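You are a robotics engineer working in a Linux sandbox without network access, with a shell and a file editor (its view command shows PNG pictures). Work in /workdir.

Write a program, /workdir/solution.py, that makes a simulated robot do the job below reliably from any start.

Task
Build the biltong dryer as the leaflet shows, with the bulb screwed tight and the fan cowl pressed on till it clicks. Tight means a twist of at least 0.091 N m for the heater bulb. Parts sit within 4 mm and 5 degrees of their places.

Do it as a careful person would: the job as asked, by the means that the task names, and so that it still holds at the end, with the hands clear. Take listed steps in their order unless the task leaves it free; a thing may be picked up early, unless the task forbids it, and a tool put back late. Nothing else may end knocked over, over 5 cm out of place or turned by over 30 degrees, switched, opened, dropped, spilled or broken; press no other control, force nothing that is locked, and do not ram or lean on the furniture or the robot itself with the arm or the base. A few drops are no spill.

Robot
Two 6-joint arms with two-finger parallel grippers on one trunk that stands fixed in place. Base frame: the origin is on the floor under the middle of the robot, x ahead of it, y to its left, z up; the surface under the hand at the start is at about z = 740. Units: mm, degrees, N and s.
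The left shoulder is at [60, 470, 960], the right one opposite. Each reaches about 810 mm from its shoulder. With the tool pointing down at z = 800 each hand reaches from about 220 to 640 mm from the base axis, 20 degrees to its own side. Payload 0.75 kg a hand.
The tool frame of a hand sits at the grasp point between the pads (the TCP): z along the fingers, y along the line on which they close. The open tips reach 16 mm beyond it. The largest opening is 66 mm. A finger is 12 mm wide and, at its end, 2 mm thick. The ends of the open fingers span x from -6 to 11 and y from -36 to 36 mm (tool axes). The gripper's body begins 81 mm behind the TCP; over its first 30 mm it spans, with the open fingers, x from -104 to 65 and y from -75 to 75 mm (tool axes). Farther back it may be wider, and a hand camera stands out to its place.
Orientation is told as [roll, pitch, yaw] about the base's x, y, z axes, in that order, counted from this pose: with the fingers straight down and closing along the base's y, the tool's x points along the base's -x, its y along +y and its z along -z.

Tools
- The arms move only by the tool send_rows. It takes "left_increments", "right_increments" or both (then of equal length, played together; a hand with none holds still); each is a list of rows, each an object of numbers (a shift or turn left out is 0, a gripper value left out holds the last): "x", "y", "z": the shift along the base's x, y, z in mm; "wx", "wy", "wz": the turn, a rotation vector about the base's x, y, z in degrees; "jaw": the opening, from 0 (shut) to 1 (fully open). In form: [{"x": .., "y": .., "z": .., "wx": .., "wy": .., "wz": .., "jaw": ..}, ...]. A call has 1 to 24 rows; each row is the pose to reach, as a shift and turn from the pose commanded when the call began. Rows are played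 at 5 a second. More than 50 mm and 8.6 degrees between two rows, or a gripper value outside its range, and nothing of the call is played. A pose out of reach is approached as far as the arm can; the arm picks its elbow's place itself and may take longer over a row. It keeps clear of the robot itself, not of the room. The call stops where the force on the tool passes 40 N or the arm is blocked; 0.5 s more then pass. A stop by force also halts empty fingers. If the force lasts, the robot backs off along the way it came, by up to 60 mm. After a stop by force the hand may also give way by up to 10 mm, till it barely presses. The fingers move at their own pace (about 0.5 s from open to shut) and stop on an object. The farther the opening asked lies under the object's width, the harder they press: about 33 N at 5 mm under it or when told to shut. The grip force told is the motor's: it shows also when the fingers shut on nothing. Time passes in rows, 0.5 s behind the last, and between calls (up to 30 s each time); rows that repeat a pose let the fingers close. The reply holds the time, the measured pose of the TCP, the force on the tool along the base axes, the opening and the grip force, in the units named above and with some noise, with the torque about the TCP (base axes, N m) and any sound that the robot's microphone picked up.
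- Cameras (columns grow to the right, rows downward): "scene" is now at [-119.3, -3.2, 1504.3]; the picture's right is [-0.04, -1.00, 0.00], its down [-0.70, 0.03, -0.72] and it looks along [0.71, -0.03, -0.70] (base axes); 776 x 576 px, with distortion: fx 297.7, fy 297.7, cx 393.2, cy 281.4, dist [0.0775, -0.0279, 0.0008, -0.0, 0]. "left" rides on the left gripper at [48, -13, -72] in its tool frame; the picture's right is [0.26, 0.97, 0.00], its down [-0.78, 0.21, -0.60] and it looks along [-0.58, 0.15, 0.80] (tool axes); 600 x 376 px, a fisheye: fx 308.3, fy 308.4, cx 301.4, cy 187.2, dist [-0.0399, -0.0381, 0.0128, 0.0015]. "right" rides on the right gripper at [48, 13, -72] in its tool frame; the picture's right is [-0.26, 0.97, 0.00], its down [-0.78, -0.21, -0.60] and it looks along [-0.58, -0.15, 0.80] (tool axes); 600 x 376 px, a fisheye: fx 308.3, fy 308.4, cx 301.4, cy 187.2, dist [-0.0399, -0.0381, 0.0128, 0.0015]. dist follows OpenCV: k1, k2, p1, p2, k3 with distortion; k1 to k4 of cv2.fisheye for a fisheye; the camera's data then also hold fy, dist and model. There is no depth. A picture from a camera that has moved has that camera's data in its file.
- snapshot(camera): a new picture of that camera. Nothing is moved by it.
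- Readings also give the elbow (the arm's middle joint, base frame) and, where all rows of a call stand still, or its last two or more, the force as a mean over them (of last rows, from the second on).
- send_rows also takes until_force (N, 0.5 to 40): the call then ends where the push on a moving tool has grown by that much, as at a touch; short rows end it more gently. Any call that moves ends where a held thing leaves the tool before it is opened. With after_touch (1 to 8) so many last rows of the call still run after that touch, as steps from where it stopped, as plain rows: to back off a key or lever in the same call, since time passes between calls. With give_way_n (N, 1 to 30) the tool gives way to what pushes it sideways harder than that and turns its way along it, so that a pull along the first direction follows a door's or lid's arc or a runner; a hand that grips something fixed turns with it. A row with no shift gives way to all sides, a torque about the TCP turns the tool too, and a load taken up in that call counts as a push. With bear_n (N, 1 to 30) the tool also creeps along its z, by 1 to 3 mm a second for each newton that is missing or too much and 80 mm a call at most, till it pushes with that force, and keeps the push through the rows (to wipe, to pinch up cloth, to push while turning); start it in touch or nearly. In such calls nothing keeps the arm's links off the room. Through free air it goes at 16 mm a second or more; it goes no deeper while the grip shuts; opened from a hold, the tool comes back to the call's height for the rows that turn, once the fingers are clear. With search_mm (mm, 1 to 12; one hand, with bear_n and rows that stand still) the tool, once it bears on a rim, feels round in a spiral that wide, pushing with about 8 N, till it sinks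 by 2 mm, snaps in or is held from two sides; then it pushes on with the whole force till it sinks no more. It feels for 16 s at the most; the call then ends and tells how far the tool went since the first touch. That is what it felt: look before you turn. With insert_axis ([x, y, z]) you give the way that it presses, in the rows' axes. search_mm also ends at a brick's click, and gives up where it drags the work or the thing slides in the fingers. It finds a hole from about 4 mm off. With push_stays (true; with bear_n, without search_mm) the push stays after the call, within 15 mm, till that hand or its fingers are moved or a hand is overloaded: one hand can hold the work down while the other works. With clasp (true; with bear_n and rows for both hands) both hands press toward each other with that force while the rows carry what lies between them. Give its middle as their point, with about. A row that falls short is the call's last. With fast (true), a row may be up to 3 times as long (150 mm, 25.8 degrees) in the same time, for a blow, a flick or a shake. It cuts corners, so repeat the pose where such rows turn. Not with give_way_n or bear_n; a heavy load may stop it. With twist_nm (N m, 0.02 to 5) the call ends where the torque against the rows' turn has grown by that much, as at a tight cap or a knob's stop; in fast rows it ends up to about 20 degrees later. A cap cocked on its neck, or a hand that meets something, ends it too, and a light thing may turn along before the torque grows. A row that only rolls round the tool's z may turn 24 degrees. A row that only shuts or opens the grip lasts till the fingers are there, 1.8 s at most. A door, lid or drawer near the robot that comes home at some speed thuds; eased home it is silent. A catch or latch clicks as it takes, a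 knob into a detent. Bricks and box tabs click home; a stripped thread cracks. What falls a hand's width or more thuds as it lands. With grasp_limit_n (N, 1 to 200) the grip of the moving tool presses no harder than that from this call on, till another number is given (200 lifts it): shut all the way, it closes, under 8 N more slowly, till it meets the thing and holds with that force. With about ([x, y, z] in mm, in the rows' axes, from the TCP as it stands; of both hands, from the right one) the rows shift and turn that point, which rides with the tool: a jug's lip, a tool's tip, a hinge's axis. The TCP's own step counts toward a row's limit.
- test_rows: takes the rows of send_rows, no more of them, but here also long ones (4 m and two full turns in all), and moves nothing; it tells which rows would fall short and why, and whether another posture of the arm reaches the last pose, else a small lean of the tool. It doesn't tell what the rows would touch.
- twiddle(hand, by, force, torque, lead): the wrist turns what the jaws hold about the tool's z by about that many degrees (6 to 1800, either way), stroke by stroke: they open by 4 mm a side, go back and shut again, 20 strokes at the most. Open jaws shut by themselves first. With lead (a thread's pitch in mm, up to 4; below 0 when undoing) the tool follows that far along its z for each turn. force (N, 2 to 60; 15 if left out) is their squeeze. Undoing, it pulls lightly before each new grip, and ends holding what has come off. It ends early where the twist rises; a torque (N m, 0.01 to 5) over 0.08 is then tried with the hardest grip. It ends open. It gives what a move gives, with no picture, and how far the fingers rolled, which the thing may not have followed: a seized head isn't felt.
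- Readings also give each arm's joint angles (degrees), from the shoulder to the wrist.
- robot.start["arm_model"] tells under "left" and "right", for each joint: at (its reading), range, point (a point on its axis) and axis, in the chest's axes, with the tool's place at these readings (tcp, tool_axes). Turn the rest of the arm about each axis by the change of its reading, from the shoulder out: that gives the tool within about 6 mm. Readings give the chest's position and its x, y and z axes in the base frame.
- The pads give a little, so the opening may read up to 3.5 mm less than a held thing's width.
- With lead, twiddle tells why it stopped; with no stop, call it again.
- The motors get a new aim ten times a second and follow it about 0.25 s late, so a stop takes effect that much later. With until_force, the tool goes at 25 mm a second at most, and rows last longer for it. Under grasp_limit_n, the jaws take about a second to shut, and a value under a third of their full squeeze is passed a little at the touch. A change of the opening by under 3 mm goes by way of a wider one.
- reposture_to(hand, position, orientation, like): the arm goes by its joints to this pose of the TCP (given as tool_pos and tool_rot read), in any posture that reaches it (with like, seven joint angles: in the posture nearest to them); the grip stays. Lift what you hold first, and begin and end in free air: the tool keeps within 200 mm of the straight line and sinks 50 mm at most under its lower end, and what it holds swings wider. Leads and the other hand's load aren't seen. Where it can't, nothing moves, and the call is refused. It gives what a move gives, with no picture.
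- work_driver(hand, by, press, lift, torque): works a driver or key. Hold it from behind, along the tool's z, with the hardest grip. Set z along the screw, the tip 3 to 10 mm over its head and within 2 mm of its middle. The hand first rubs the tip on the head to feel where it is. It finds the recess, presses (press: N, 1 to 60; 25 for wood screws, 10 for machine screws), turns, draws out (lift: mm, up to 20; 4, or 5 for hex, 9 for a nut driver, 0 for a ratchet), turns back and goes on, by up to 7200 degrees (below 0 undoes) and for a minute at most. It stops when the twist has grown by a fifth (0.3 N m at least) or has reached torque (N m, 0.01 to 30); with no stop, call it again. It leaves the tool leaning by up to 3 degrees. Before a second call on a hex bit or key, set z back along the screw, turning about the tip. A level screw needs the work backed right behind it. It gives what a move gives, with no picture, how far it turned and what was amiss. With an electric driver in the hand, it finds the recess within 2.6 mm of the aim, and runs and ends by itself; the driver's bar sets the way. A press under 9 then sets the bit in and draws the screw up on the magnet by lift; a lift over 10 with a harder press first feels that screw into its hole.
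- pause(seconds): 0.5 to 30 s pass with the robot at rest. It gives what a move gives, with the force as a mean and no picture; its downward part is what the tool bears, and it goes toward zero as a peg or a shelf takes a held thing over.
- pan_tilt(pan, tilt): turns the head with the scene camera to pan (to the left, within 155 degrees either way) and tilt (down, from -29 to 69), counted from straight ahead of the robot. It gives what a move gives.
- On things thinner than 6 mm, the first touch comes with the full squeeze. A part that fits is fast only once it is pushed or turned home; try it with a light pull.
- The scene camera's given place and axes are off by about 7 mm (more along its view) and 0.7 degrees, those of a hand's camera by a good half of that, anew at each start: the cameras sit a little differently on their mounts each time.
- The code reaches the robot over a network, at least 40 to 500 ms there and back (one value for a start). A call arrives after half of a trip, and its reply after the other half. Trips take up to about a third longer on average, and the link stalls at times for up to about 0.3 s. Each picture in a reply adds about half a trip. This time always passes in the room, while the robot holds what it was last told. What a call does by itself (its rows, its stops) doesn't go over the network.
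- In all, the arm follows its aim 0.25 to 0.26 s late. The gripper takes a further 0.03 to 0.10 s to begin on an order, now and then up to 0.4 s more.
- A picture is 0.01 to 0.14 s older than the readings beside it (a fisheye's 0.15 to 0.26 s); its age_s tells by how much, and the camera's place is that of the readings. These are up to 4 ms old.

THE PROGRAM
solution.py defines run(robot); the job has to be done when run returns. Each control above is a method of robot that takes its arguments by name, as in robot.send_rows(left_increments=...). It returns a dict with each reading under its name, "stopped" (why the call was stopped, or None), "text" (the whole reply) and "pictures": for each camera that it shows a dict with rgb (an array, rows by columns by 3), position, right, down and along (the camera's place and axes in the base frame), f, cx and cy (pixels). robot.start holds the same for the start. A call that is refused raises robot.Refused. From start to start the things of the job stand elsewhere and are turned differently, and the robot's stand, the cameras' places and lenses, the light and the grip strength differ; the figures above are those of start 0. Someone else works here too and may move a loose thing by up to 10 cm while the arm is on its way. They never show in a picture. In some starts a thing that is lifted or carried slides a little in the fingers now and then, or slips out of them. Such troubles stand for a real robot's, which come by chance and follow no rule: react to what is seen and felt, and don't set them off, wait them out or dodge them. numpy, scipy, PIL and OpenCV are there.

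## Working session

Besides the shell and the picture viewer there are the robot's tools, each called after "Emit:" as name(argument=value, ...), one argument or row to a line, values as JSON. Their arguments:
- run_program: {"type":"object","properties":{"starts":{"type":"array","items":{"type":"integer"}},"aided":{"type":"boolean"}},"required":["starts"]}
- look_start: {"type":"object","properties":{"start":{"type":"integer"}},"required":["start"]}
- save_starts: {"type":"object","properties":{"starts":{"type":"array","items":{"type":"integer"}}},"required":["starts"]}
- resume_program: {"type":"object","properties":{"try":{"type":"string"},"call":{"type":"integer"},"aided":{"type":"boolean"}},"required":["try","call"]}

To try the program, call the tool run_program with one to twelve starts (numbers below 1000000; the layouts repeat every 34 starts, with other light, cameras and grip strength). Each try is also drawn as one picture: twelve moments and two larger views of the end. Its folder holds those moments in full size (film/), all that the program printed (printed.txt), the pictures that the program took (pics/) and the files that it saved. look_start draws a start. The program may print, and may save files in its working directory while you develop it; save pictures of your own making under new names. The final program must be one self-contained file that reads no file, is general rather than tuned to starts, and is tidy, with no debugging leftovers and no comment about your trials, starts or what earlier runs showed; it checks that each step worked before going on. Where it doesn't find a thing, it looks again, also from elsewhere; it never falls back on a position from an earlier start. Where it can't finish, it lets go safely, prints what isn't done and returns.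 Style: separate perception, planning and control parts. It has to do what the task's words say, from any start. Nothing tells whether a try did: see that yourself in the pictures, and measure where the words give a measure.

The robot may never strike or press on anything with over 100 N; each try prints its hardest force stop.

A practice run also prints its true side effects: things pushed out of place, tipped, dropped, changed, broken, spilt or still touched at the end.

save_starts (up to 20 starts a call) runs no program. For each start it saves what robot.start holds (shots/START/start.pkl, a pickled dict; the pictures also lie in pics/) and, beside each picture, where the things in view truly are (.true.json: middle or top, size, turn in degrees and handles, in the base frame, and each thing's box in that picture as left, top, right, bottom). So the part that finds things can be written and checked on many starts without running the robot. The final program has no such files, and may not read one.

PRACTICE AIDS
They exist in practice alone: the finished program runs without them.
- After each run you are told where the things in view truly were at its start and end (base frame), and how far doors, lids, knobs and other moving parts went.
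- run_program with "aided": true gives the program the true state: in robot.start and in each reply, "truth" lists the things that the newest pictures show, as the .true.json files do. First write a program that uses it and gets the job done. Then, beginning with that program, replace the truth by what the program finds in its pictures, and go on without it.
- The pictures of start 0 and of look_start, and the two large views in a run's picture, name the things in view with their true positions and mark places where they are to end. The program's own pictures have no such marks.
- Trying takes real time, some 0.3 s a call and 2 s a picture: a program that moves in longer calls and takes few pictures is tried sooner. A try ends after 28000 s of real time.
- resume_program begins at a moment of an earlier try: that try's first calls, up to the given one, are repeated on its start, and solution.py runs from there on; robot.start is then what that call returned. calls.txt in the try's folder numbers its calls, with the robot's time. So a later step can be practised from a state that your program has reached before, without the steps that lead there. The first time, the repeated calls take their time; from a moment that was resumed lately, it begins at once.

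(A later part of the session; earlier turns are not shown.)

```bash
cd /workdir; cat src/3_vision.py
```

```text
# ======================================================================================
# Perception: pictures, colours, and fitting shapes to them
# ======================================================================================

TABLE_RGB = np.array([106.0, 135.0, 119.0])
# Each colour as a path from lit to shaded through (log red/green, log blue/green, log lightness).
COLOUR_PATHS = {
    GREEN: [(-0.21, -0.10, 5.2), (-0.23, -0.20, 4.1), (-0.18, -0.18, 3.6)],
    WOOD: [(0.07, -0.19, 5.45), (0.17, -0.42, 5.15), (0.29, -0.62, 4.5), (0.28, -0.70, 3.9)],
    BROWN: [(0.27, -0.24, 5.0), (0.38, -0.33, 4.3), (0.45, -0.35, 3.5)],
    RED: [(0.65, -0.02, 5.0), (1.10, -0.10, 4.4), (1.30, -0.15, 3.6)],
    WHITE: [(0.0, 0.0, 5.6), (0.02, -0.07, 5.2), (0.0, -0.04, 4.9)],
    BLACK: [(-0.02, 0.02, 4.3), (0.02, -0.04, 2.2)],
    BLUE: [(-0.11, 0.03, 5.3), (-0.14, 0.02, 4.9)],
}


def colour_table():
    """How much each of 64 x 64 x 64 balanced RGB values looks like each colour, from 0 to 1."""
    rgb = grid(*[np.arange(2, 256, 4)] * 3).astype(np.float32)
    logs = np.log(rgb + 8)
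    scale = np.array([0.055, 0.075, 0.35], np.float32)
    feature = np.c_[logs[:, 0] - logs[:, 1], logs[:, 2] - logs[:, 1], np.log(rgb.mean(1) + 8)] / scale
    gaps = np.full((len(COLOUR_PATHS), len(rgb)), np.inf, np.float32)
    for colour, path in COLOUR_PATHS.items():
        for a, b in itertools.pairwise(np.float32(path) / scale):
            along = np.clip((feature - a) @ (b - a) / np.sum((b - a) ** 2), 0, 1)
            gaps[colour] = np.minimum(gaps[colour], norm(feature - a - along[:, None] * (b - a), axis=1))
    odds = np.exp(-1.5 * (gaps - gaps.min(0)))
    dark = np.clip((170 - rgb.mean(1)) / 110, 0, 1)
    bright = np.clip((rgb.min(1) - 115) / 100, 0, 1)
    return np.vstack([odds / odds.sum(0), dark, bright, 0 * dark]).astype(np.float16).reshape(-1, 64, 64, 64)


COLOUR_TABLE = colour_table()


def likeness(colour, rgb):
    cell = np.clip(rgb, 0, 255).astype(np.uint8) >> 2
    return COLOUR_TABLE[colour, cell[..., 0], cell[..., 1], cell[..., 2]].astype(np.float32)


def camera_pose(data):
    """The camera's pose as the robot gives it."""
    u, _, v = np.linalg.svd(np.array([data["right"], data["down"], data["along"]]).T)
    pose = move(*data["position"])
    pose[:3, :3] = u @ v
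    return pose


class Picture:
    """A picture with its lens, its pose, and the parts of the robot that screen things in it."""

    def __init__(self, data, pose, arms=(), fingers=(), reading=None):
        self.pose, self.arms, self.reading = pose, list(arms), reading
        self.finger_places = [inv(pose) @ finger.pose for finger in fingers]
        self.rgb = np.ascontiguousarray(data["rgb"], np.uint8)
        self.size = np.array(self.rgb.shape[1::-1])
        self.focal = np.array([data["f"], data.get("fy", data["f"])])
        self.centre = np.array([data["cx"], data["cy"]])
        self.fisheye = data.get("model") == "fisheye"
        self.bend = np.asarray(data.get("dist", np.zeros(5)), float)
        self.gain = np.ones(3, np.float32)

    @property
    def eye(self):
        return self.pose[:3, 3]

    @property
    def screens(self):
        return [Thing(FINGER, self.pose @ place) for place in self.finger_places] + self.arms

    def _stretch(self, radius):
        powers = self.bend if self.fisheye else self.bend[[0, 1, 4]]
        return np.polyval(np.r_[powers[::-1], 1.0], np.minimum(radius, 1.7) ** 2)

    def project(self, points):
        local = (points - self.eye) @ self.pose[:3, :3]
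        aside = np.hypot(local[..., 0], local[..., 1]) + 1e-9
        radius = np.arctan2(aside, local[..., 2]) if self.fisheye else aside / np.maximum(local[..., 2], 1.0)
        return local[..., :2] * (radius * self._stretch(radius) / aside)[..., None] * self.focal + self.centre

    def rays(self, pixels):
        flat = (pixels - self.centre) / self.focal
        radius = bent = norm(flat, axis=-1)
        for _ in range(6):
            radius = bent / self._stretch(radius)
        angle = (radius if self.fisheye else np.arctan(radius))[..., None]
        return np.concatenate([unit(flat) * np.sin(angle), np.cos(angle)], -1) @ self.pose[:3, :3].T

    def contains(self, pixels):
        inside = np.all((pixels > 3) & (pixels < self.size - 4), -1)
        return inside & (norm(pixels - self.centre, axis=-1) < 0.97 * self.focal[0]) if self.fisheye else inside

    def sample(self, pixels):
        """Balanced RGB at a 2-D array of pixel positions."""
        found = cv2.remap(self.rgb, pixels.astype(np.float32), None, cv2.INTER_CUBIC, borderMode=cv2.BORDER_REPLICATE)
        return found * self.gain

    def balance(self, earlier):
        """Sets the gain so that the table gets its usual colour. A camera's cast is found only once."""
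        pixels = self.project(grid(np.arange(250, 800, 12), np.arange(-550, 650, 12), [TABLE_Z]))
        pixels = np.vstack([self.centre, pixels[self.contains(pixels)]])
        rgb = self.sample(pixels[None])[0] + 1
        if earlier is None:
            rgb = rgb[rgb[:, 1] >= min(70, rgb[:, 1].max())]
            greenness = rgb[:, 1] / rgb[:, 0]
            table = rgb[greenness >= np.quantile(greenness, 0.8) - 0.07]
            self.gain = np.float32(TABLE_RGB / np.median(table, 0))
        else:
            table = (rgb * earlier)[likeness(GREEN, rgb * earlier) > 0.6]
            exposure = TABLE_RGB[1] / np.median(table[:, 1]) if len(table) > 100 else 1.0
            self.gain = np.float32(earlier * np.clip(exposure, 0.7, 1.3))


def first_hits(things, eye, rays):
    """For each ray: how far it goes, the colour that it meets, and the index of the thing."""
    depth, colour, owner = np.full(len(rays), np.inf), np.full(len(rays), GREEN), np.full(len(rays), -1)
    for index, thing in enumerate(things):
        offset = thing.middle - eye
        near = np.flatnonzero(offset @ offset - np.maximum(rays @ offset, 0) ** 2 < thing.kind.radius ** 2)
        if len(near):
            axes = thing.pose[:3, :3]
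            local_eye, local_rays = (eye - thing.pose[:3, 3]) @ axes, rays[near] @ axes
            for solid in thing.kind.solids:
                reach = solid.depth(local_eye, local_rays)
                nearer = reach < depth[near]
                hit = near[nearer]
                depth[hit], colour[hit], owner[hit] = reach[nearer], solid.colour, index
    return depth, colour, owner


class Outline:
    """Points on those edges of a thing that a picture should show, and where it does show them."""

    def __init__(self, picture, thing, scene):
        self.picture, self.thing = picture, thing
        eye = apply(inv(thing.pose), picture.eye)[0]
        pieces = [(solid, solid.outline(eye)) for solid in thing.kind.solids if solid.colour != UNSEEN]
        edges = np.vstack([found for _, found in pieces])
        source = np.concatenate([np.full(len(found), i) for i, (_, found) in enumerate(pieces)])
        lengths = norm(unit(edges[:, 0] - eye) - unit(edges[:, 1] - eye), axis=1) * picture.focal[0]
        ends = np.cumsum(lengths)
        spacing = np.clip(ends[-1] / 150, 1.5, 6.0)
        along = np.arange(spacing / 2, ends[-1], spacing)
        edge = np.searchsorted(ends, along)
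        span = edges[edge, 0] - edges[edge, 1]
        self.points = edges[edge, 1] + span * ((ends[edge] - along) / lengths[edge])[:, None]
        self.colours = np.array([solid.colour for solid, _ in pieces])[source[edge]]
        inward = np.array([solid.corners.mean(0) for solid, _ in pieces])[source[edge]] - self.points
        pixels = self.pixels()
        self.normals = unit(self.pixels(0.1 * unit(span)) - pixels)[:, ::-1] * [1, -1]
        self.normals *= np.sign(np.sum(self.normals * (self.pixels(0.01 * inward) - pixels), 1))[:, None]
        shown = picture.contains(pixels) & self._stands_out(pixels, scene, norm(self.points - eye, axis=1))
        self.points, self.colours, self.normals = self.points[shown], self.colours[shown], self.normals[shown]
        self.seen_at, self.seen = pixels[shown], np.zeros(shown.sum(), bool)

    def pixels(self, offset=0.0):
        return self.picture.project(apply(self.thing.pose, self.points + offset))

    def _stands_out(self, pixels, scene, distance):
        """Whether each point is unhidden, and has another colour beside it."""
        things = [self.thing] + [other for other in scene + self.picture.screens if other is not self.thing]
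        rays = self.picture.rays(np.vstack([pixels + step * self.normals for step in (0.6, -2.5, 3.0)]))
        depth, colour, owner = (found.reshape(3, -1) for found in first_hits(things, self.picture.eye, rays))
        screened = np.any((owner > 0) & (depth < distance - 20), 0)
        return (owner[0] == 0) & (colour[0] == self.colours) & (colour[1] != self.colours) & ~screened

    def match(self, reach):
        """Looks up to reach pixels either way for the step into each edge's own colour."""
        if not len(self.points):
            return
        steps = np.arange(-reach - 2, reach + 2.01, 0.5)
        pixels = self.pixels()
        rgb = self.picture.sample(pixels[:, None] + self.normals[:, None] * steps[:, None])
        total = np.cumsum(likeness(self.colours[:, None], rgb), 1)
        total = np.c_[np.zeros(len(total)), total]
        rise = (total[:, 9:] - total[:, 5:-4] - total[:, 4:-5] + total[:, :-9]) / 4
        contrast = norm(rgb[:, 6:-2] - rgb[:, 2:-6], axis=2)
        rise = np.where(self.colours[:, None] == METAL, contrast / (contrast + 50), rise)
        best = np.argmax(rise * (1 - 0.3 * (steps[4:-4] / reach) ** 2), 1)
        self.seen = rise[np.arange(len(best)), best] > 0.2
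        self._sharpen(pixels + self.normals * steps[4:-4][best, None])

    def _sharpen(self, pixels):
        """Finds each edge to a fraction of a pixel, in a mix of the channels that shading changes least."""
        steps = np.arange(-3, 3.01, 0.5)
        rgb = self.picture.sample(pixels[:, None] + self.normals[:, None] * steps[:, None])
        rgb = 160 * (rgb / 160) ** 1.5
        sides = np.stack([rgb[:, -4:-1].mean(1), rgb[:, 1:4].mean(1)], 2)
        clutter = 15.0 ** 2 * np.eye(3) + 0.12 ** 2 * sides @ sides.transpose(0, 2, 1)
        value = (rgb @ np.linalg.solve(clutter, sides[..., :1] - sides[..., 1:]))[..., 0]
        slope = value[:, 4:] - value[:, :-4] + value[:, 3:-1] - value[:, 1:-3]
        peak, row = 1 + np.argmax(slope[:, 1:-1], 1), np.arange(len(slope))
        before, at, after = slope[row, peak - 1], slope[row, peak], slope[row, peak + 1]
        offset = steps[2:-2][peak] + np.clip(0.25 * (before - after) / np.minimum(before - 2 * at + after, -1e-9), -0.5, 0.5)
        self.seen_at = pixels + self.normals * offset[:, None]
        self.seen &= self.picture.contains(self.seen_at)

    def misses(self, offset=0.0):
        """How far inside the edge that was seen each point lies, in pixels."""
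        return np.sum((self.pixels(offset) - self.seen_at) * self.normals, 1)

    def slopes(self, misses):
        """How the misses change with a twist of the thing about the base's origin."""
        local = np.stack([(self.misses(0.01 * axis) - misses) / 0.01 for axis in np.eye(3)], 1)
        push = local @ self.thing.pose[:3, :3].T
        return np.c_[push, np.cross(apply(self.thing.pose, self.points), push)]

    def agreeing(self):
        return self.seen & (np.abs(self.misses()) < 1.3)


class Freedom:
    """How far things or pictures may together lie off their poses: along and about a frame's axes."""

    def __init__(self, members, frame, spread):
        self.members, self.frame = members, frame
        self.spread = np.array(spread, float)
        self.used = np.zeros(len(spread))
        self.covariance = np.diag(self.spread ** 2)

    def screws(self, _member):
        return screws(self.frame)

    def shift(self, step):
        change = self.frame @ from_twist(step) @ inv(self.frame)
        self.frame, self.used = change @ self.frame, self.used + step
        for member in self.members:
            member.pose = change @ member.pose


def fit(pictures, things, freedoms, scene, reaches):
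    """Uses the freedoms to lay the things' edges on those in the pictures. Returns the outlines."""
    bounds = np.cumsum([0] + [len(freedom.spread) for freedom in freedoms])
    blocks = [slice(a, b) for a, b in itertools.pairwise(bounds)]
    stiffness = np.concatenate([freedom.spread for freedom in freedoms]) ** -2.0
    for reach in reaches:
        outlines = [Outline(picture, thing, scene) for picture in pictures for thing in things]
        links = []
        for outline in outlines:
            outline.match(reach)
            link = np.zeros((6, bounds[-1]))
            for freedom, block in zip(freedoms, blocks):
                for member, sign in ((outline.thing, 1), (outline.picture, -1)):
                    if member in freedom.members:
                        link[:, block] += sign * freedom.screws(member)
            links.append(link)
        for tolerance in (0.6 * reach, 0.4 * reach, 0.3 * reach):
            normal = np.diag(stiffness)
            pull = -stiffness * np.concatenate([freedom.used for freedom in freedoms])
            for outline, link in zip(outlines, links):
                if outline.seen.any():
                    misses = outline.misses()
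                    slopes = outline.slopes(misses)
                    weighted = slopes.T * (outline.seen / (tolerance ** 2 + misses ** 2) * 0.5)
                    normal += link.T @ (weighted @ slopes) @ link
                    pull -= link.T @ (weighted @ misses)
            covariance = inv(normal)
            step = covariance @ pull
            for freedom, block in zip(freedoms, blocks):
                freedom.shift(step[block])
                freedom.covariance = covariance[block, block]
    return outlines


class Calibration:
    """An arm's joint offsets and the true mount of its camera. It serves fit as a freedom."""

    def __init__(self, hand):
        self.hand = hand
        self.given_mount = (move(48.45, -12.87 * SIDE[hand], -72.37 + 0.33 * SIDE[hand])
                            @ turn(Z, 165.16 * SIDE[hand]) @ turn(Y, 36.64) @ turn(Z, -90))
        self.mount = self.given_mount
        self.members, self.rough_poses = [], []
        self.spread = np.array([3.0] * 6 + [0.3] * 3 + [0.25] * 3)
        self.used = np.zeros(12)
        self.covariance = np.diag(self.spread ** 2)

    @property
    def offsets(self):
        return self.used[:6]

    def true_tool(self, reading):
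        return tool_pose(self.hand, reading + self.offsets)

    def camera(self, reading):
        return self.true_tool(reading) @ self.mount

    def screws(self, picture):
        return np.c_[joint_screws(self.hand, picture.reading + self.offsets), screws(self.true_tool(picture.reading))]

    def shift(self, step):
        tools = [self.true_tool(picture.reading) for picture in self.members]
        self.used = self.used + step
        self.mount = from_twist(step[6:]) @ self.mount
        for picture, old in zip(self.members, tools):
            picture.pose = self.true_tool(picture.reading) @ from_twist(step[6:]) @ inv(old) @ picture.pose

    def learn(self, picture):
        """Takes in a picture whose pose is roughly known, and sets the offsets that best explain all such poses."""
        self.members.append(picture)
        self.rough_poses.append(picture.pose)

        def misses(offsets):
            self.used[:6] = offsets
            return np.r_[offsets / self.spread[:6], np.ravel([
                difference(pose, self.camera(member.reading)) / (4, 4, 4, 0.8, 0.8, 0.8)
                for member, pose in zip(self.members, self.rough_poses)])]

        self.used[:6] = least_squares(misses, self.offsets + 0.01, loss="soft_l1", f_scale=2).x
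        for member in self.members:
            member.pose = self.camera(member.reading)
```

```bash
cd /workdir; cat src/4_finding.py
```

```text
# ======================================================================================
# Perception: finding things
# ======================================================================================

WORK_AREA = np.array([[150.0, -720.0], [860.0, 720.0]])
ON_TABLE = (15, 15, 0.1, 0.05, 0.05, 6)
ON_ANYTHING = (15, 15, 6, 6, 6, 8)
UNSTEADY = (0.4, 0.4, 0.4, 0.07, 0.07, 0.07)


def around(point, span):
    return np.array([point[:2] - span, point[:2] + span])


def accounted_for(picture, scene, colour, height):
    """A mask of the pixels where known things may show this colour, or may hide what is at this height."""
    mask = np.zeros(picture.rgb.shape[:2], np.uint8)
    share = np.linspace(0, 1, 5)[:, None, None]
    for thing in scene + picture.screens:
        eye = apply(inv(thing.pose), picture.eye)[0]
        for solid in thing.kind.bulk:
            if solid.colour in (colour, BLUE, UNSEEN) or apply(thing.pose, solid.corners)[:, 2].max() > height - 2:
                edges = solid.outline(eye)
                points = apply(thing.pose, (edges[:, 0] * share + edges[:, 1] * (1 - share)).reshape(-1, 3))
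                if np.any(unit(points - picture.eye) @ picture.pose[:3, 2] > 0.4):
                    pixels = picture.project(points)
                    polygon = pixels[np.argsort(bearing(pixels - pixels.mean(0)))]
                    cv2.fillPoly(mask, [np.clip(polygon, -1e4, 1e4).round().astype(np.int32)], 1)
    return cv2.dilate(mask, np.ones((3, 3), np.uint8))


def plan_view(pictures, scene, colour, xs, ys, height):
    """How much the pictures show of a colour at each point of a level grid."""
    points = grid(xs, ys, [height])
    total, weights = 0.25 * 0.05, 0.05
    for picture in pictures:
        pixels = np.float32(picture.project(points)).reshape(len(xs), len(ys), 2)
        hidden = cv2.remap(accounted_for(picture, scene, colour, height), pixels, None, cv2.INTER_NEAREST)
        detail = picture.focal[0] * (picture.eye[2] - height) / np.sum((points - picture.eye) ** 2, 1)
        weight = np.clip(detail, 0, 1).reshape(hidden.shape) * (hidden == 0) * picture.contains(pixels)
        shown = cv2.remap(likeness(colour, picture.rgb * picture.gain), pixels, None, cv2.INTER_LINEAR)
        total, weights = total + weight * shown, weights + weight
    return np.float32(total / weights)


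def likely_poses(kind, pictures, scene, area, floor, count):
    """The poses within an area at which the kind's probes score best, each with its score."""
    cell = 3.0 if kind.radius < 70 else 5.0
    pad = int(max(norm(points[:, :2], axis=1).max() for _, _, points in kind.probes) / cell) + 2
    xs, ys = (np.arange(low - pad * cell, high + pad * cell, cell) for low, high in area.T)
    shape = (len(xs) - 2 * pad, len(ys) - 2 * pad)
    layers = {(colour, z): plan_view(pictures, scene, colour, xs, ys, floor + z)
              for colour, z in {(colour, z) for colour, _, points in kind.probes for z in points[:, 2]}}
    best, best_yaw = np.full(shape, -1, np.float32), np.zeros(shape, np.float32)
    for yaw in np.arange(0, kind.period or 1, 5 if kind.radius > 55 else 15):
        score = np.zeros(shape, np.float32)
        for colour, weight, points in kind.probes:
            cells = np.round(apply(turn(Z, yaw), points)[:, :2] / cell).astype(int) + pad
            score += np.float32(weight / len(points)) * sum(
                layers[colour, z][i:i + shape[0], j:j + shape[1]] for (i, j), z in zip(cells, points[:, 2]))
        best_yaw[score > best] = yaw
        best = np.maximum(best, score)
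    for _ in range(count):
        i, j = np.unravel_index(best.argmax(), shape)
        if best[i, j] > 0.25:
            yield best[i, j], move(xs[i + pad], ys[j + pad], floor) @ turn(Z, float(best_yaw[i, j]))
        cv2.circle(best, (int(j), int(i)), 8, -1, cv2.FILLED)


def agreement(outlines):
    """The share of the outlines' points that lie on edges in the pictures."""
    return sum(outline.agreeing().sum() for outline in outlines) / (sum(len(o.points) for o in outlines) + 4)


def spot(kind, pictures, scene, area, spread, floors=(TABLE_Z,)):
    """Looks for one more thing of a kind. Returns it with the parts that it holds, or an empty list."""
    best, found = 0.0, []
    guesses = [guess for floor in floors for guess in likely_poses(kind, pictures, scene, area, floor, 4)]
    for score, pose in sorted(guesses, key=lambda guess: -guess[0]):
        if score < best:
            break
        group = [Thing(kind, pose)] + [Thing(held, pose @ place) for held, place in kind.holds]
        blur = 8 * max(picture.focal[0] / norm(pose[:3, 3] - picture.eye) for picture in pictures)
        outlines = fit(pictures, group, [Freedom(group, pose, spread)], scene + group, (2 + blur, 2 + blur / 2, 2))
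        quality = agreement(outlines)
        if quality > 0.45 and score * quality > max(best, 0.22):
            best, found = score * quality, group
            group[0].note = (score, quality)
    return found


def find_table(picture):
    """The table top as a solid: the hull of the largest green area."""
    xs, ys = np.arange(100.0, 1100, 8), np.arange(-1000.0, 1000, 8)
    green = np.uint8(plan_view([picture], [], GREEN, xs, ys, TABLE_Z) > 0.6)
    _, labels = cv2.connectedComponents(cv2.dilate(cv2.erode(green, np.ones((4, 4))), np.ones((14, 14))))
    i, j = np.nonzero((labels == 1 + np.bincount(labels.ravel())[1:].argmax()) & cv2.erode(green, np.ones((3, 3))))
    corners = cv2.approxPolyDP(cv2.convexHull(np.float32(np.c_[xs[i], ys[j]])), 6, True)[:, 0]
    return Solid(GREEN, [(x, y, z) for x, y in corners for z in (0, 2 * TABLE_Z)])


def find_mount(calibration, picture, gap):
    """Finds where a hand's camera sits, from how it shows the open fingers."""
    fingers = hand_pieces(np.eye(4), gap)[:2]
    picture.pose, picture.arms, picture.finger_places = calibration.given_mount, [], []
    freedom = Freedom([picture], picture.pose, (4, 4, 4, 0.35, 0.35, 0.35))
    quality = agreement(fit([picture], fingers, [freedom], fingers, (40, 25, 12, 8, 5, 3, 2, 2)))
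    calibration.mount = picture.pose
    return quality


def coarse_turn(picture, scene):
    """The turn of a camera that best lays the colours of known things on those in its picture."""
    pixels = grid(np.arange(4, picture.size[0], 9), np.arange(4, picture.size[1], 9))
    rays = picture.rays(pixels)
    _, colours, _ = first_hits(scene, picture.eye, rays)
    landing = picture.eye[:2] + rays[:, :2] * (TABLE_Z - picture.eye[2]) / np.minimum(rays[:, 2:], -1e-3)
    known = np.where(colours == GREEN, np.all((landing > WORK_AREA[0]) & (landing < WORK_AREA[1]), 1), colours <= WHITE)
    rays, colours = rays[known], colours[known]
    shown = np.stack([cv2.blur(likeness(colour, picture.rgb * picture.gain), (7, 7)) for colour in range(WHITE + 1)])
    shown[:, accounted_for(picture, [], BLACK, 0) > 0] = 0.5

    def score(vector):
        seen_at = picture.project(picture.eye + rays @ from_twist(np.r_[0, 0, 0, vector])[:3, :3])
        column, row = np.clip(seen_at, 0, picture.size - 1).astype(int).T
        return np.where(picture.contains(seen_at), shown[colours, row, column], 0.5) @ np.where(colours == GREEN, 0.4, 1)

    best = np.zeros(3)
    for step, count in ((3.0, 5), (1.0, 2)):
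        best = max(best + step * grid(*[np.arange(-count, count + 1)] * 3), key=score)
    return best


def register(picture, calibration, landmarks):
    """Adds a picture to an arm's calibration, which may still be far off."""
    if len(calibration.members) < 3:
        picture.pose = displaced(picture.pose, np.r_[0, 0, 0, coarse_turn(picture, landmarks + [PLATFORM])])
    fit([picture], landmarks, [Freedom([picture], picture.pose, (15, 15, 15, 3, 3, 3))], landmarks, (24, 16, 10, 6))
    calibration.learn(picture)


def adjust(pictures, calibrations, groups, slack, reaches):
    """Fits the arms' calibrations, the pictures and the groups of things to one another."""
    things = [thing for group in groups for thing in group.members]
    return fit(pictures, things, list(calibrations) + groups + slack, things + [PLATFORM], reaches)


class Eyes:
    """Takes pictures and gives each the pose that its camera truly had."""

    def __init__(self, robot, arms):
        self.robot, self.arms = robot, arms
        self.head_error = np.eye(4)
        self.gains = {}
        self.biases = {hand: [] for hand in HANDS}

    def take(self, camera):
        return self.develop(camera, self.robot.snapshot(camera=camera)["pictures"][camera])

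    def develop(self, camera, data):
        screens = [piece for hand, arm in self.arms.items() if hand != camera for piece in arm.pieces()]
        if camera == "scene":
            picture = Picture(data, camera_pose(data) @ self.head_error, screens)
        else:
            arm = self.arms[camera]
            tool = camera_pose(data) @ inv(arm.calibration.given_mount)
            self.biases[camera].append(tool_pose(camera, arm.reading)[:3, 3] - tool[:3, 3])
            arm.reading = joints_for(camera, move(*np.median(self.biases[camera], 0)) @ tool)
            picture = Picture(data, arm.calibration.camera(arm.reading), screens, arm.pieces()[:2], arm.reading)
        picture.balance(self.gains.get(camera))
        self.gains.setdefault(camera, picture.gain)
        return picture
```

```bash
cd /workdir; cat src/5_planning.py
```

```text
# ======================================================================================
# Planning: postures, paths and views
# ======================================================================================

JOINT_LEVERS = np.array([8.0, 8.0, 7.0, 4.0, 4.0, 2.5])  # roughly how far a degree in each joint moves the hand
ROOMY = 80.0


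class Trouble(Exception):
    """A step that didn't work, or can't be done as things stand."""


def strain(joints):
    """How awkward postures are: near a joint's end, a straight elbow or a straight wrist. Infinite if unusable."""
    room = np.minimum(joints - JOINT_LOW, JOINT_HIGH - joints).min(-1)
    bend, nod = joints[..., 2] - ELBOW_KINK, joints[..., 4]
    cost = sum((np.maximum(0, easy - angle) / scale) ** 2
               for angle, easy, scale in ((bend, 50, 18), (nod, 45, 18), (room, 16, 8)))
    return np.where((room > 6) & (bend > 17) & (nod > 17), cost, np.inf)


def way_length(start, goal):
    return norm((goal - start) * JOINT_LEVERS, axis=-1)


def clearance(centres, radii, obstacles, enough=ROOMY):
    """For each set of balls, the least distance to the obstacles."""
    room = np.full(centres.shape[:-1], float(enough))
    radii = np.broadcast_to(radii, room.shape)
    for thing in obstacles:
        local = apply(inv(thing.pose), centres)
        bounds = thing.kind.bounds
        near = (np.abs(local - bounds.middle) - bounds.half).max(-1) - radii < room.min(-1, keepdims=True)
        if near.any():
            gaps = np.min([solid.distance(local[near]) for solid in thing.kind.bulk], 0) - radii[near]
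            room[near] = np.minimum(room[near], gaps)
    return room.min(-1)


class Space:
    """Where one arm can go with its fingers at a gap and with a load, which is given in the tool's frame."""

    def __init__(self, hand, obstacles, gap, load=None):
        self.hand, self.obstacles, self.loaded = hand, obstacles, load is not None
        pieces = hand_pieces(np.eye(4), gap) + ([load] if load else [])
        self.centres = np.vstack([apply(piece.pose, piece.kind.beads[:, :3]) for piece in pieces])
        kinds = [piece.kind for piece in pieces] + [LOWER_LINK, UPPER_LINK]
        self.radii = np.concatenate([kind.beads[:, 3] for kind in kinds])

    def clearance(self, joints, enough=ROOMY, floor=TABLE_Z):
        _, upper, _, fore, _, tool = link_poses(self.hand, joints)
        centres = np.concatenate([apply(tool, self.centres), apply(fore, LOWER_LINK.beads[:, :3]),
                                  apply(upper, UPPER_LINK.beads[:, :3])], -2)
        return np.minimum(clearance(centres, self.radii, self.obstacles, enough),
                          (centres[..., 2] - self.radii).min(-1) - floor)

    def palm_room(self, joints, kind, pose):
        """How far the palm is from the table and from the thing between the fingers."""
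        centres = apply(tool_pose(self.hand, joints), PALM.beads[:, :3])
        return np.minimum(clearance(centres, PALM.beads[:, 3], [Thing(kind, pose)]),
                          (centres[..., 2] - PALM.beads[:, 3]).min(-1) - TABLE_Z) - 5

    def _waypoints(self, start, goal):
        """Postures above, inside and outside the direct way, with the hand leaning as it does at the ends."""
        share = np.linspace(0, 1, 5)[:, None]
        tools = tool_pose(self.hand, start + share * (goal - start))
        ups = unit(tools[0, 2, :3] + share * (tools[-1, 2, :3] - tools[0, 2, :3]))
        poses = []
        for tool, up in zip(tools, ups):
            level = displaced(tool, np.r_[0, 0, 0, np.degrees(np.cross(tool[:3, :3] @ up, [0, 0, 1]))])
            outward = (tool[:3, 3] - SHOULDER[self.hand]) * [1, 1, 0]
            for out, rise in grid([-220, -140, -70, 0, 60], [-40, 0, 30, 70, 120, 180, 240]):
                if norm(outward) + out > 200:
                    poses.append(move(*unit(outward) * out) @ move(z=rise) @ level)
        joints = joints_for(self.hand, np.array(poses))
        return joints[np.isfinite(strain(joints))]

    def path(self, start, goal, margin=30.0):
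        """Postures that lead from start to goal, as far from things as the ends allow, up to the margin."""
        ends = np.array([start, goal])
        end_room, end_ups = self.clearance(ends), tool_pose(self.hand, ends)[:, 2, :3]
        least_upright = np.cos(np.arccos(np.clip(end_ups[0] @ end_ups[1], -1, 1)) / 2 + np.radians(20))

        def free(joints, wanted):
            needed = np.minimum(wanted, (end_room - 1.5 + wanted / 200 * way_length(joints[:, None], ends)).min(1))
            upright = (tool_pose(self.hand, joints)[:, 2, :3] @ end_ups.T).max(1) > least_upright
            return (self.clearance(joints, wanted + 1) > needed) & (upright | (not self.loaded))

        def passable(a, b, wanted):
            return free(np.linspace(a, b, 3 + int(way_length(a, b) / 18)), wanted).all()

        if passable(start, goal, margin):
            return ends
        waypoints = self._waypoints(start, goal)
        for wanted in (margin, margin / 2, margin / 5):
            nodes = np.vstack([ends, waypoints[free(waypoints, wanted)]])
            lengths = way_length(nodes[:, None], nodes) + 40 + 2 * (ROOMY - self.clearance(nodes))
            checked = set()
            for _ in range(120):
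                before = dijkstra(lengths, indices=0, return_predecessors=True)[1]
                if before[1] < 0:
                    break
                route = [1]
                while route[0]:
                    route.insert(0, before[route[0]])
                for a, b in set(itertools.pairwise(route)) - checked:
                    if not passable(nodes[a], nodes[b], wanted):
                        lengths[a, b] = lengths[b, a] = np.inf
                        break
                    checked.add((a, b))
                else:
                    return nodes[route]
        raise Trouble(f"the {self.hand} arm finds no free way")


def straight_path(hand, start, goal):
    """Postures that take the tool along a straight line."""
    change = difference(goal, start)
    shares = np.linspace(0, 1, 2 + int(norm(change) / 8))
    joints = joints_for(hand, np.array([displaced(start, share * change) for share in shares]))
    if not np.all((joints > JOINT_LOW + 1) & (joints < JOINT_HIGH - 1)) or joints[:, 2].min() < ELBOW_KINK + 6:
        raise Trouble(f"the {hand} arm doesn't reach")
    return joints


def parking_posture(hand, swing=0.0):
    """High up beside the work, and out of the head's view of it."""
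    joints = joints_for(hand, move(300, 440 * SIDE[hand], 1075) @ FINGERS_DOWN)
    return joints * [1, 1, 1, 1, 1, 0] + [swing, 0, 0, 0, 0, 0]


def looking_postures(hand, mount, targets, distances, headings, dips):
    """Postures in which the camera has each target just beyond the fingertips."""
    cameras = (move(*np.transpose(targets)) @ turn(Z, headings) @ turn(Y, 90 + dips) @ move(z=-distances)
               @ turn(Y, -10) @ turn(Z, 90))
    return joints_for(hand, cameras @ inv(mount))


def visibility(camera, points, things):
    """How well a hand's camera at this pose would show each point, from 0 to 1."""
    offsets = points - camera[:3, 3]
    distance, rays = norm(offsets, axis=1), unit(offsets)
    local = rays @ camera[:3, :3]
    shown = (local[:, 2] > 0.62) & (np.abs(local[:, 1]) < 0.5)
    shown[shown] = first_hits(things, camera[:3, 3], rays[shown])[0] > distance[shown] - 3
    return shown * np.minimum(1, 260 / distance) * np.clip(-1.3 * rays[:, 2], 0, 1)


class Tour:
    """Chooses views of the table for the hands, each showing most of what has been seen least."""

    def __init__(self, table, area):
        points = grid(*[np.arange(low, high, 35) for low, high in area.T], [TABLE_Z + 35])
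        self.table, self.points = table, points[table.distance(points) < 40]
        self.unseen = np.ones(len(self.points))
        self.visited = {hand: [] for hand in HANDS}
        self.chance = np.random.default_rng(0)

    def next_view(self, space, mount, landmarks, lowest, margin):
        """The next posture for a hand, unlike its earlier ones and with landmarks in view."""
        hand, count = space.hand, 1500
        targets = self.chance.choice(self.points, count)
        headings = bearing(targets - SHOULDER[hand]) + self.chance.uniform(-130, 130, count)
        joints = looking_postures(hand, mount, targets, self.chance.uniform(200, 400, count), headings,
                                  self.chance.uniform(45, 95, count))
        joints = joints[strain(joints) < 1]
        tips = tool_pose(hand, joints)[:, :3, 3]
        joints = joints[(tips[:, 2] > lowest) & (self.table.distance(tips + [60, 0, 0]) < -100)
                        & (norm((tips - SHOULDER[hand])[:, :2], axis=1) > 220)][:150]
        joints = joints[space.clearance(joints) > margin][:60]
        if not len(joints):
            raise Trouble(f"the {hand} hand has no place to look from")
        corners = np.vstack([apply(thing.pose, thing.kind.bulk[0].corners) for thing in landmarks] + [self.points[:1]])
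        shown = np.array([visibility(tool @ mount, np.vstack([self.points, corners]),
                                     space.obstacles + hand_pieces(tool, WIDEST_GAP)[:2]) for tool in tool_pose(hand, joints)])
        ground, marks = shown[:, :len(self.points)], shown[:, len(self.points):]
        novelty = np.min([np.full(len(joints), 90.0)] + [norm((joints - earlier) * [0.5, 1, 1, 1, 1, 0.5], axis=1)
                                                         for earlier in self.visited[hand]], 0)
        best = np.argmax(ground @ self.unseen * novelty * (1 + np.minimum(marks.sum(1), 8)))
        self.unseen *= 1 - 0.7 * ground[best]
        self.visited[hand].append(joints[best])
        return joints[best]


# ======================================================================================
# Planning: grips, transfers and where to build
# ======================================================================================

PINCH = move(3.5, 0, 10)
OPEN_TO_TAKE, OPEN_TO_LEAVE = 14.0, 7.0


class Grips:
    """The ways to hold a kind, as tool poses in its frame: one row for each turn after which it looks the same.

    A family is (width, x, y, height of the fingertips, turns about z, largest tilt, cost). The hand tilts about
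    the line on which it closes, so that the pads stay flat on the thing.
    """

    def __init__(self, kind, lift, *families):
        variants = []
        for width, x, y, tips, yaws, most_tilt, cost in families:
            for yaw, tilt in grid(yaws, np.arange(-most_tilt, most_tilt + 1, 10)):
                cosine, sine = np.cos(np.radians(tilt)), abs(np.sin(np.radians(tilt)))
                pinch = move(x, y, tips + 7 * cosine + 5 * sine) @ turn(Z, yaw) @ FINGERS_DOWN @ turn(Y, tilt)
                depth = min((kind.height - tips) / (cosine + 1e-6), kind.bounds.half[:2].max() / (sine + 1e-6) + 7)
                variants.append((pinch @ inv(PINCH), width, depth + 25, cost + (tilt / 50) ** 2))
        poses, self.widths, self.back_offs, self.costs = map(np.array, zip(*variants))
        self.poses = turn(Z, np.arange(0, 360, kind.period or 15))[:, None] @ poses
        self.lift = lift


GRIPS = {kind: Grips(kind, lift, *families) for kind, lift, *families in (
    (BASE, 40, (44.6, 0, 0, DECK + 2, np.arange(0, 180, 15), 60, 0)),
    (LID, 30, (49.8, 0, 0, LID_DECK + 2, (0, 90), 60, 0)),
    (BULB, 35, (25.6, 0, 0, 27, [0], 60, 0)),
    (DISH, 30, (45.4, 0, 0, 6, [90], 60, 0), (3, 21.2, 0, 7, (90, 270), 40, 3), (3, 0, 35.7, 7, (0, 180), 30, 4)),
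    (SHIELD, 60, (54, 0, 0, 40, [0], 70, 0)),
    (POST, 35, (20, 0, 0, 155, [0], 90, 0)),
    (MESH, 50, (4, 0, 0, 142, [0], 60, 0)),
    (PANE, 50, (4, 0, 0, 135, [0], 60, 0), (4, 25, 0, 140, [0], 60, 1), (4, -25, 0, 140, [0], 60, 1)),
    (ROD, 30, (9.5, 0, 0, 1, [0], 60, 0), (9.5, 25, 0, 1, [0], 60, 1), (9.5, -25, 0, 1, [0], 60, 1)),
    (FAN, 30, (38.6, 0, 0, 14, [0], 60, 0)),
    (COWL, 40, (57.7, 0, 0, 12, [0], 60, 0)))}


def handling_costs(hand, kind, pose, rise, obstacles=None, spare=0.0):
    """What each grip costs for a thing at a pose, or at each of a stack; without obstacles, by posture alone."""
    grips = GRIPS[kind]
    tools = pose[..., None, None, :, :] @ grips.poses
    joints = joints_for(hand, np.stack([tools, tools @ move(z=-grips.back_offs), move(z=rise) @ tools]))
    costs = np.where(np.ptp(joints, axis=0).max(-1) < 70, strain(joints).mean(0), np.inf)
    if obstacles is not None:
        for width in set(grips.widths):
            usable = np.isfinite(costs) & (grips.widths == width)
            space = Space(hand, obstacles, min(width + spare, WIDEST_GAP))
            postures = np.concatenate([joints, joints[:2].mean(0, keepdims=True)])[:, usable]
            room = np.minimum(space.clearance(postures, 12, TABLE_Z - 12).min(0), space.palm_room(postures[0], kind, pose))
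            costs[usable] += np.where(room > 0.5, (12 - np.minimum(room, 12)) / 4, np.inf)
    return costs


class Transfer:
    """The best way for one hand to take a thing from a pose to a goal, entering it from a height above."""

    def __init__(self, hand, kind, pose, goal, entry, obstacles, upright=False):
        grips = GRIPS[kind]
        taking = handling_costs(hand, kind, pose, grips.lift, obstacles, OPEN_TO_TAKE)
        leaving = handling_costs(hand, kind, goal, entry, obstacles, OPEN_TO_LEAVE)
        costs = taking.min(0) + leaving.min(0) + grips.costs + np.where(upright & (lean(grips.poses[0]) > 1), np.inf, 0)
        best = costs.argmin()
        self.hand, self.entry, self.cost = hand, entry, costs[best]
        self.width, self.back_off = grips.widths[best], grips.back_offs[best]
        self.grip = grips.poses[taking[:, best].argmin(), best]
        self.goal = goal @ grips.poses[leaving[:, best].argmin(), best] @ inv(self.grip)


def best_transfer(*task, hands=HANDS):
    return min((Transfer(hand, *task) for hand in hands), key=lambda transfer: transfer.cost)


def free_poses(kind, table, obstacles, spacing, yaws, margin):
    """Upright poses on the table that leave a margin all round."""
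    x, y, yaw = grid(*[np.arange(low, high, spacing) for low, high in WORK_AREA.T], yaws).T
    poses = move(x, y, TABLE_Z) @ turn(Z, yaw)
    poses = poses[table.distance(apply(poses, kind.bounds.corners)).max(1) < -5]
    beads = kind.bounds.beads(20.0)
    return poses[clearance(apply(poses, beads[:, :3]), beads[:, 3], obstacles, margin + 1) > margin]


def resting_place(kind, pose, goal, entry, table, obstacles, keep_out=(), upright=False):
    """A free pose on the table that a thing can be taken to, and from which it best gets on to its goal."""
    grips = GRIPS[kind]
    poses = free_poses(kind, table, obstacles + list(keep_out), 20, np.arange(0, kind.period or 1, 15), 14)
    reach = np.array([norm(poses[:, :2, 3] - SHOULDER[hand][:2], axis=1) for hand in HANDS])
    chance = np.random.default_rng(0)
    poses = np.concatenate([chance.permutation(poses[(reach.min(0) > 260) & (within < 660)])[:70]
                            for within in (reach.max(0), reach.min(0))])
    to, on = [], []
    for hand in HANDS:
        there = handling_costs(hand, kind, poses, grips.lift).min(1) + grips.costs
        to.append(there + handling_costs(hand, kind, pose, grips.lift, obstacles, OPEN_TO_TAKE).min(0))
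        on.append(there + handling_costs(hand, kind, goal, entry).min(0) + 99 * upright * (lean(grips.poses[0]) > 1))
    beads = kind.bounds.beads(20.0)
    crowding = -clearance(apply(poses, beads[:, :3]), beads[:, 3], obstacles + list(keep_out), 60) / 20
    later = np.minimum(np.min(on, (0, 2)), 30) + crowding
    order = np.argsort(np.min(to, (0, 2)) + later)
    for batch in np.array_split(order, 1 + len(order) // 6):
        choices = [(best_transfer(kind, pose, poses[i], grips.lift, obstacles), later[i]) for i in batch]
        if any(np.isfinite(transfer.cost) for transfer, _ in choices):
            return min(choices, key=lambda choice: choice[0].cost + choice[1])[0]
    raise Trouble(f"there is no place to set the {kind.name} down")
```

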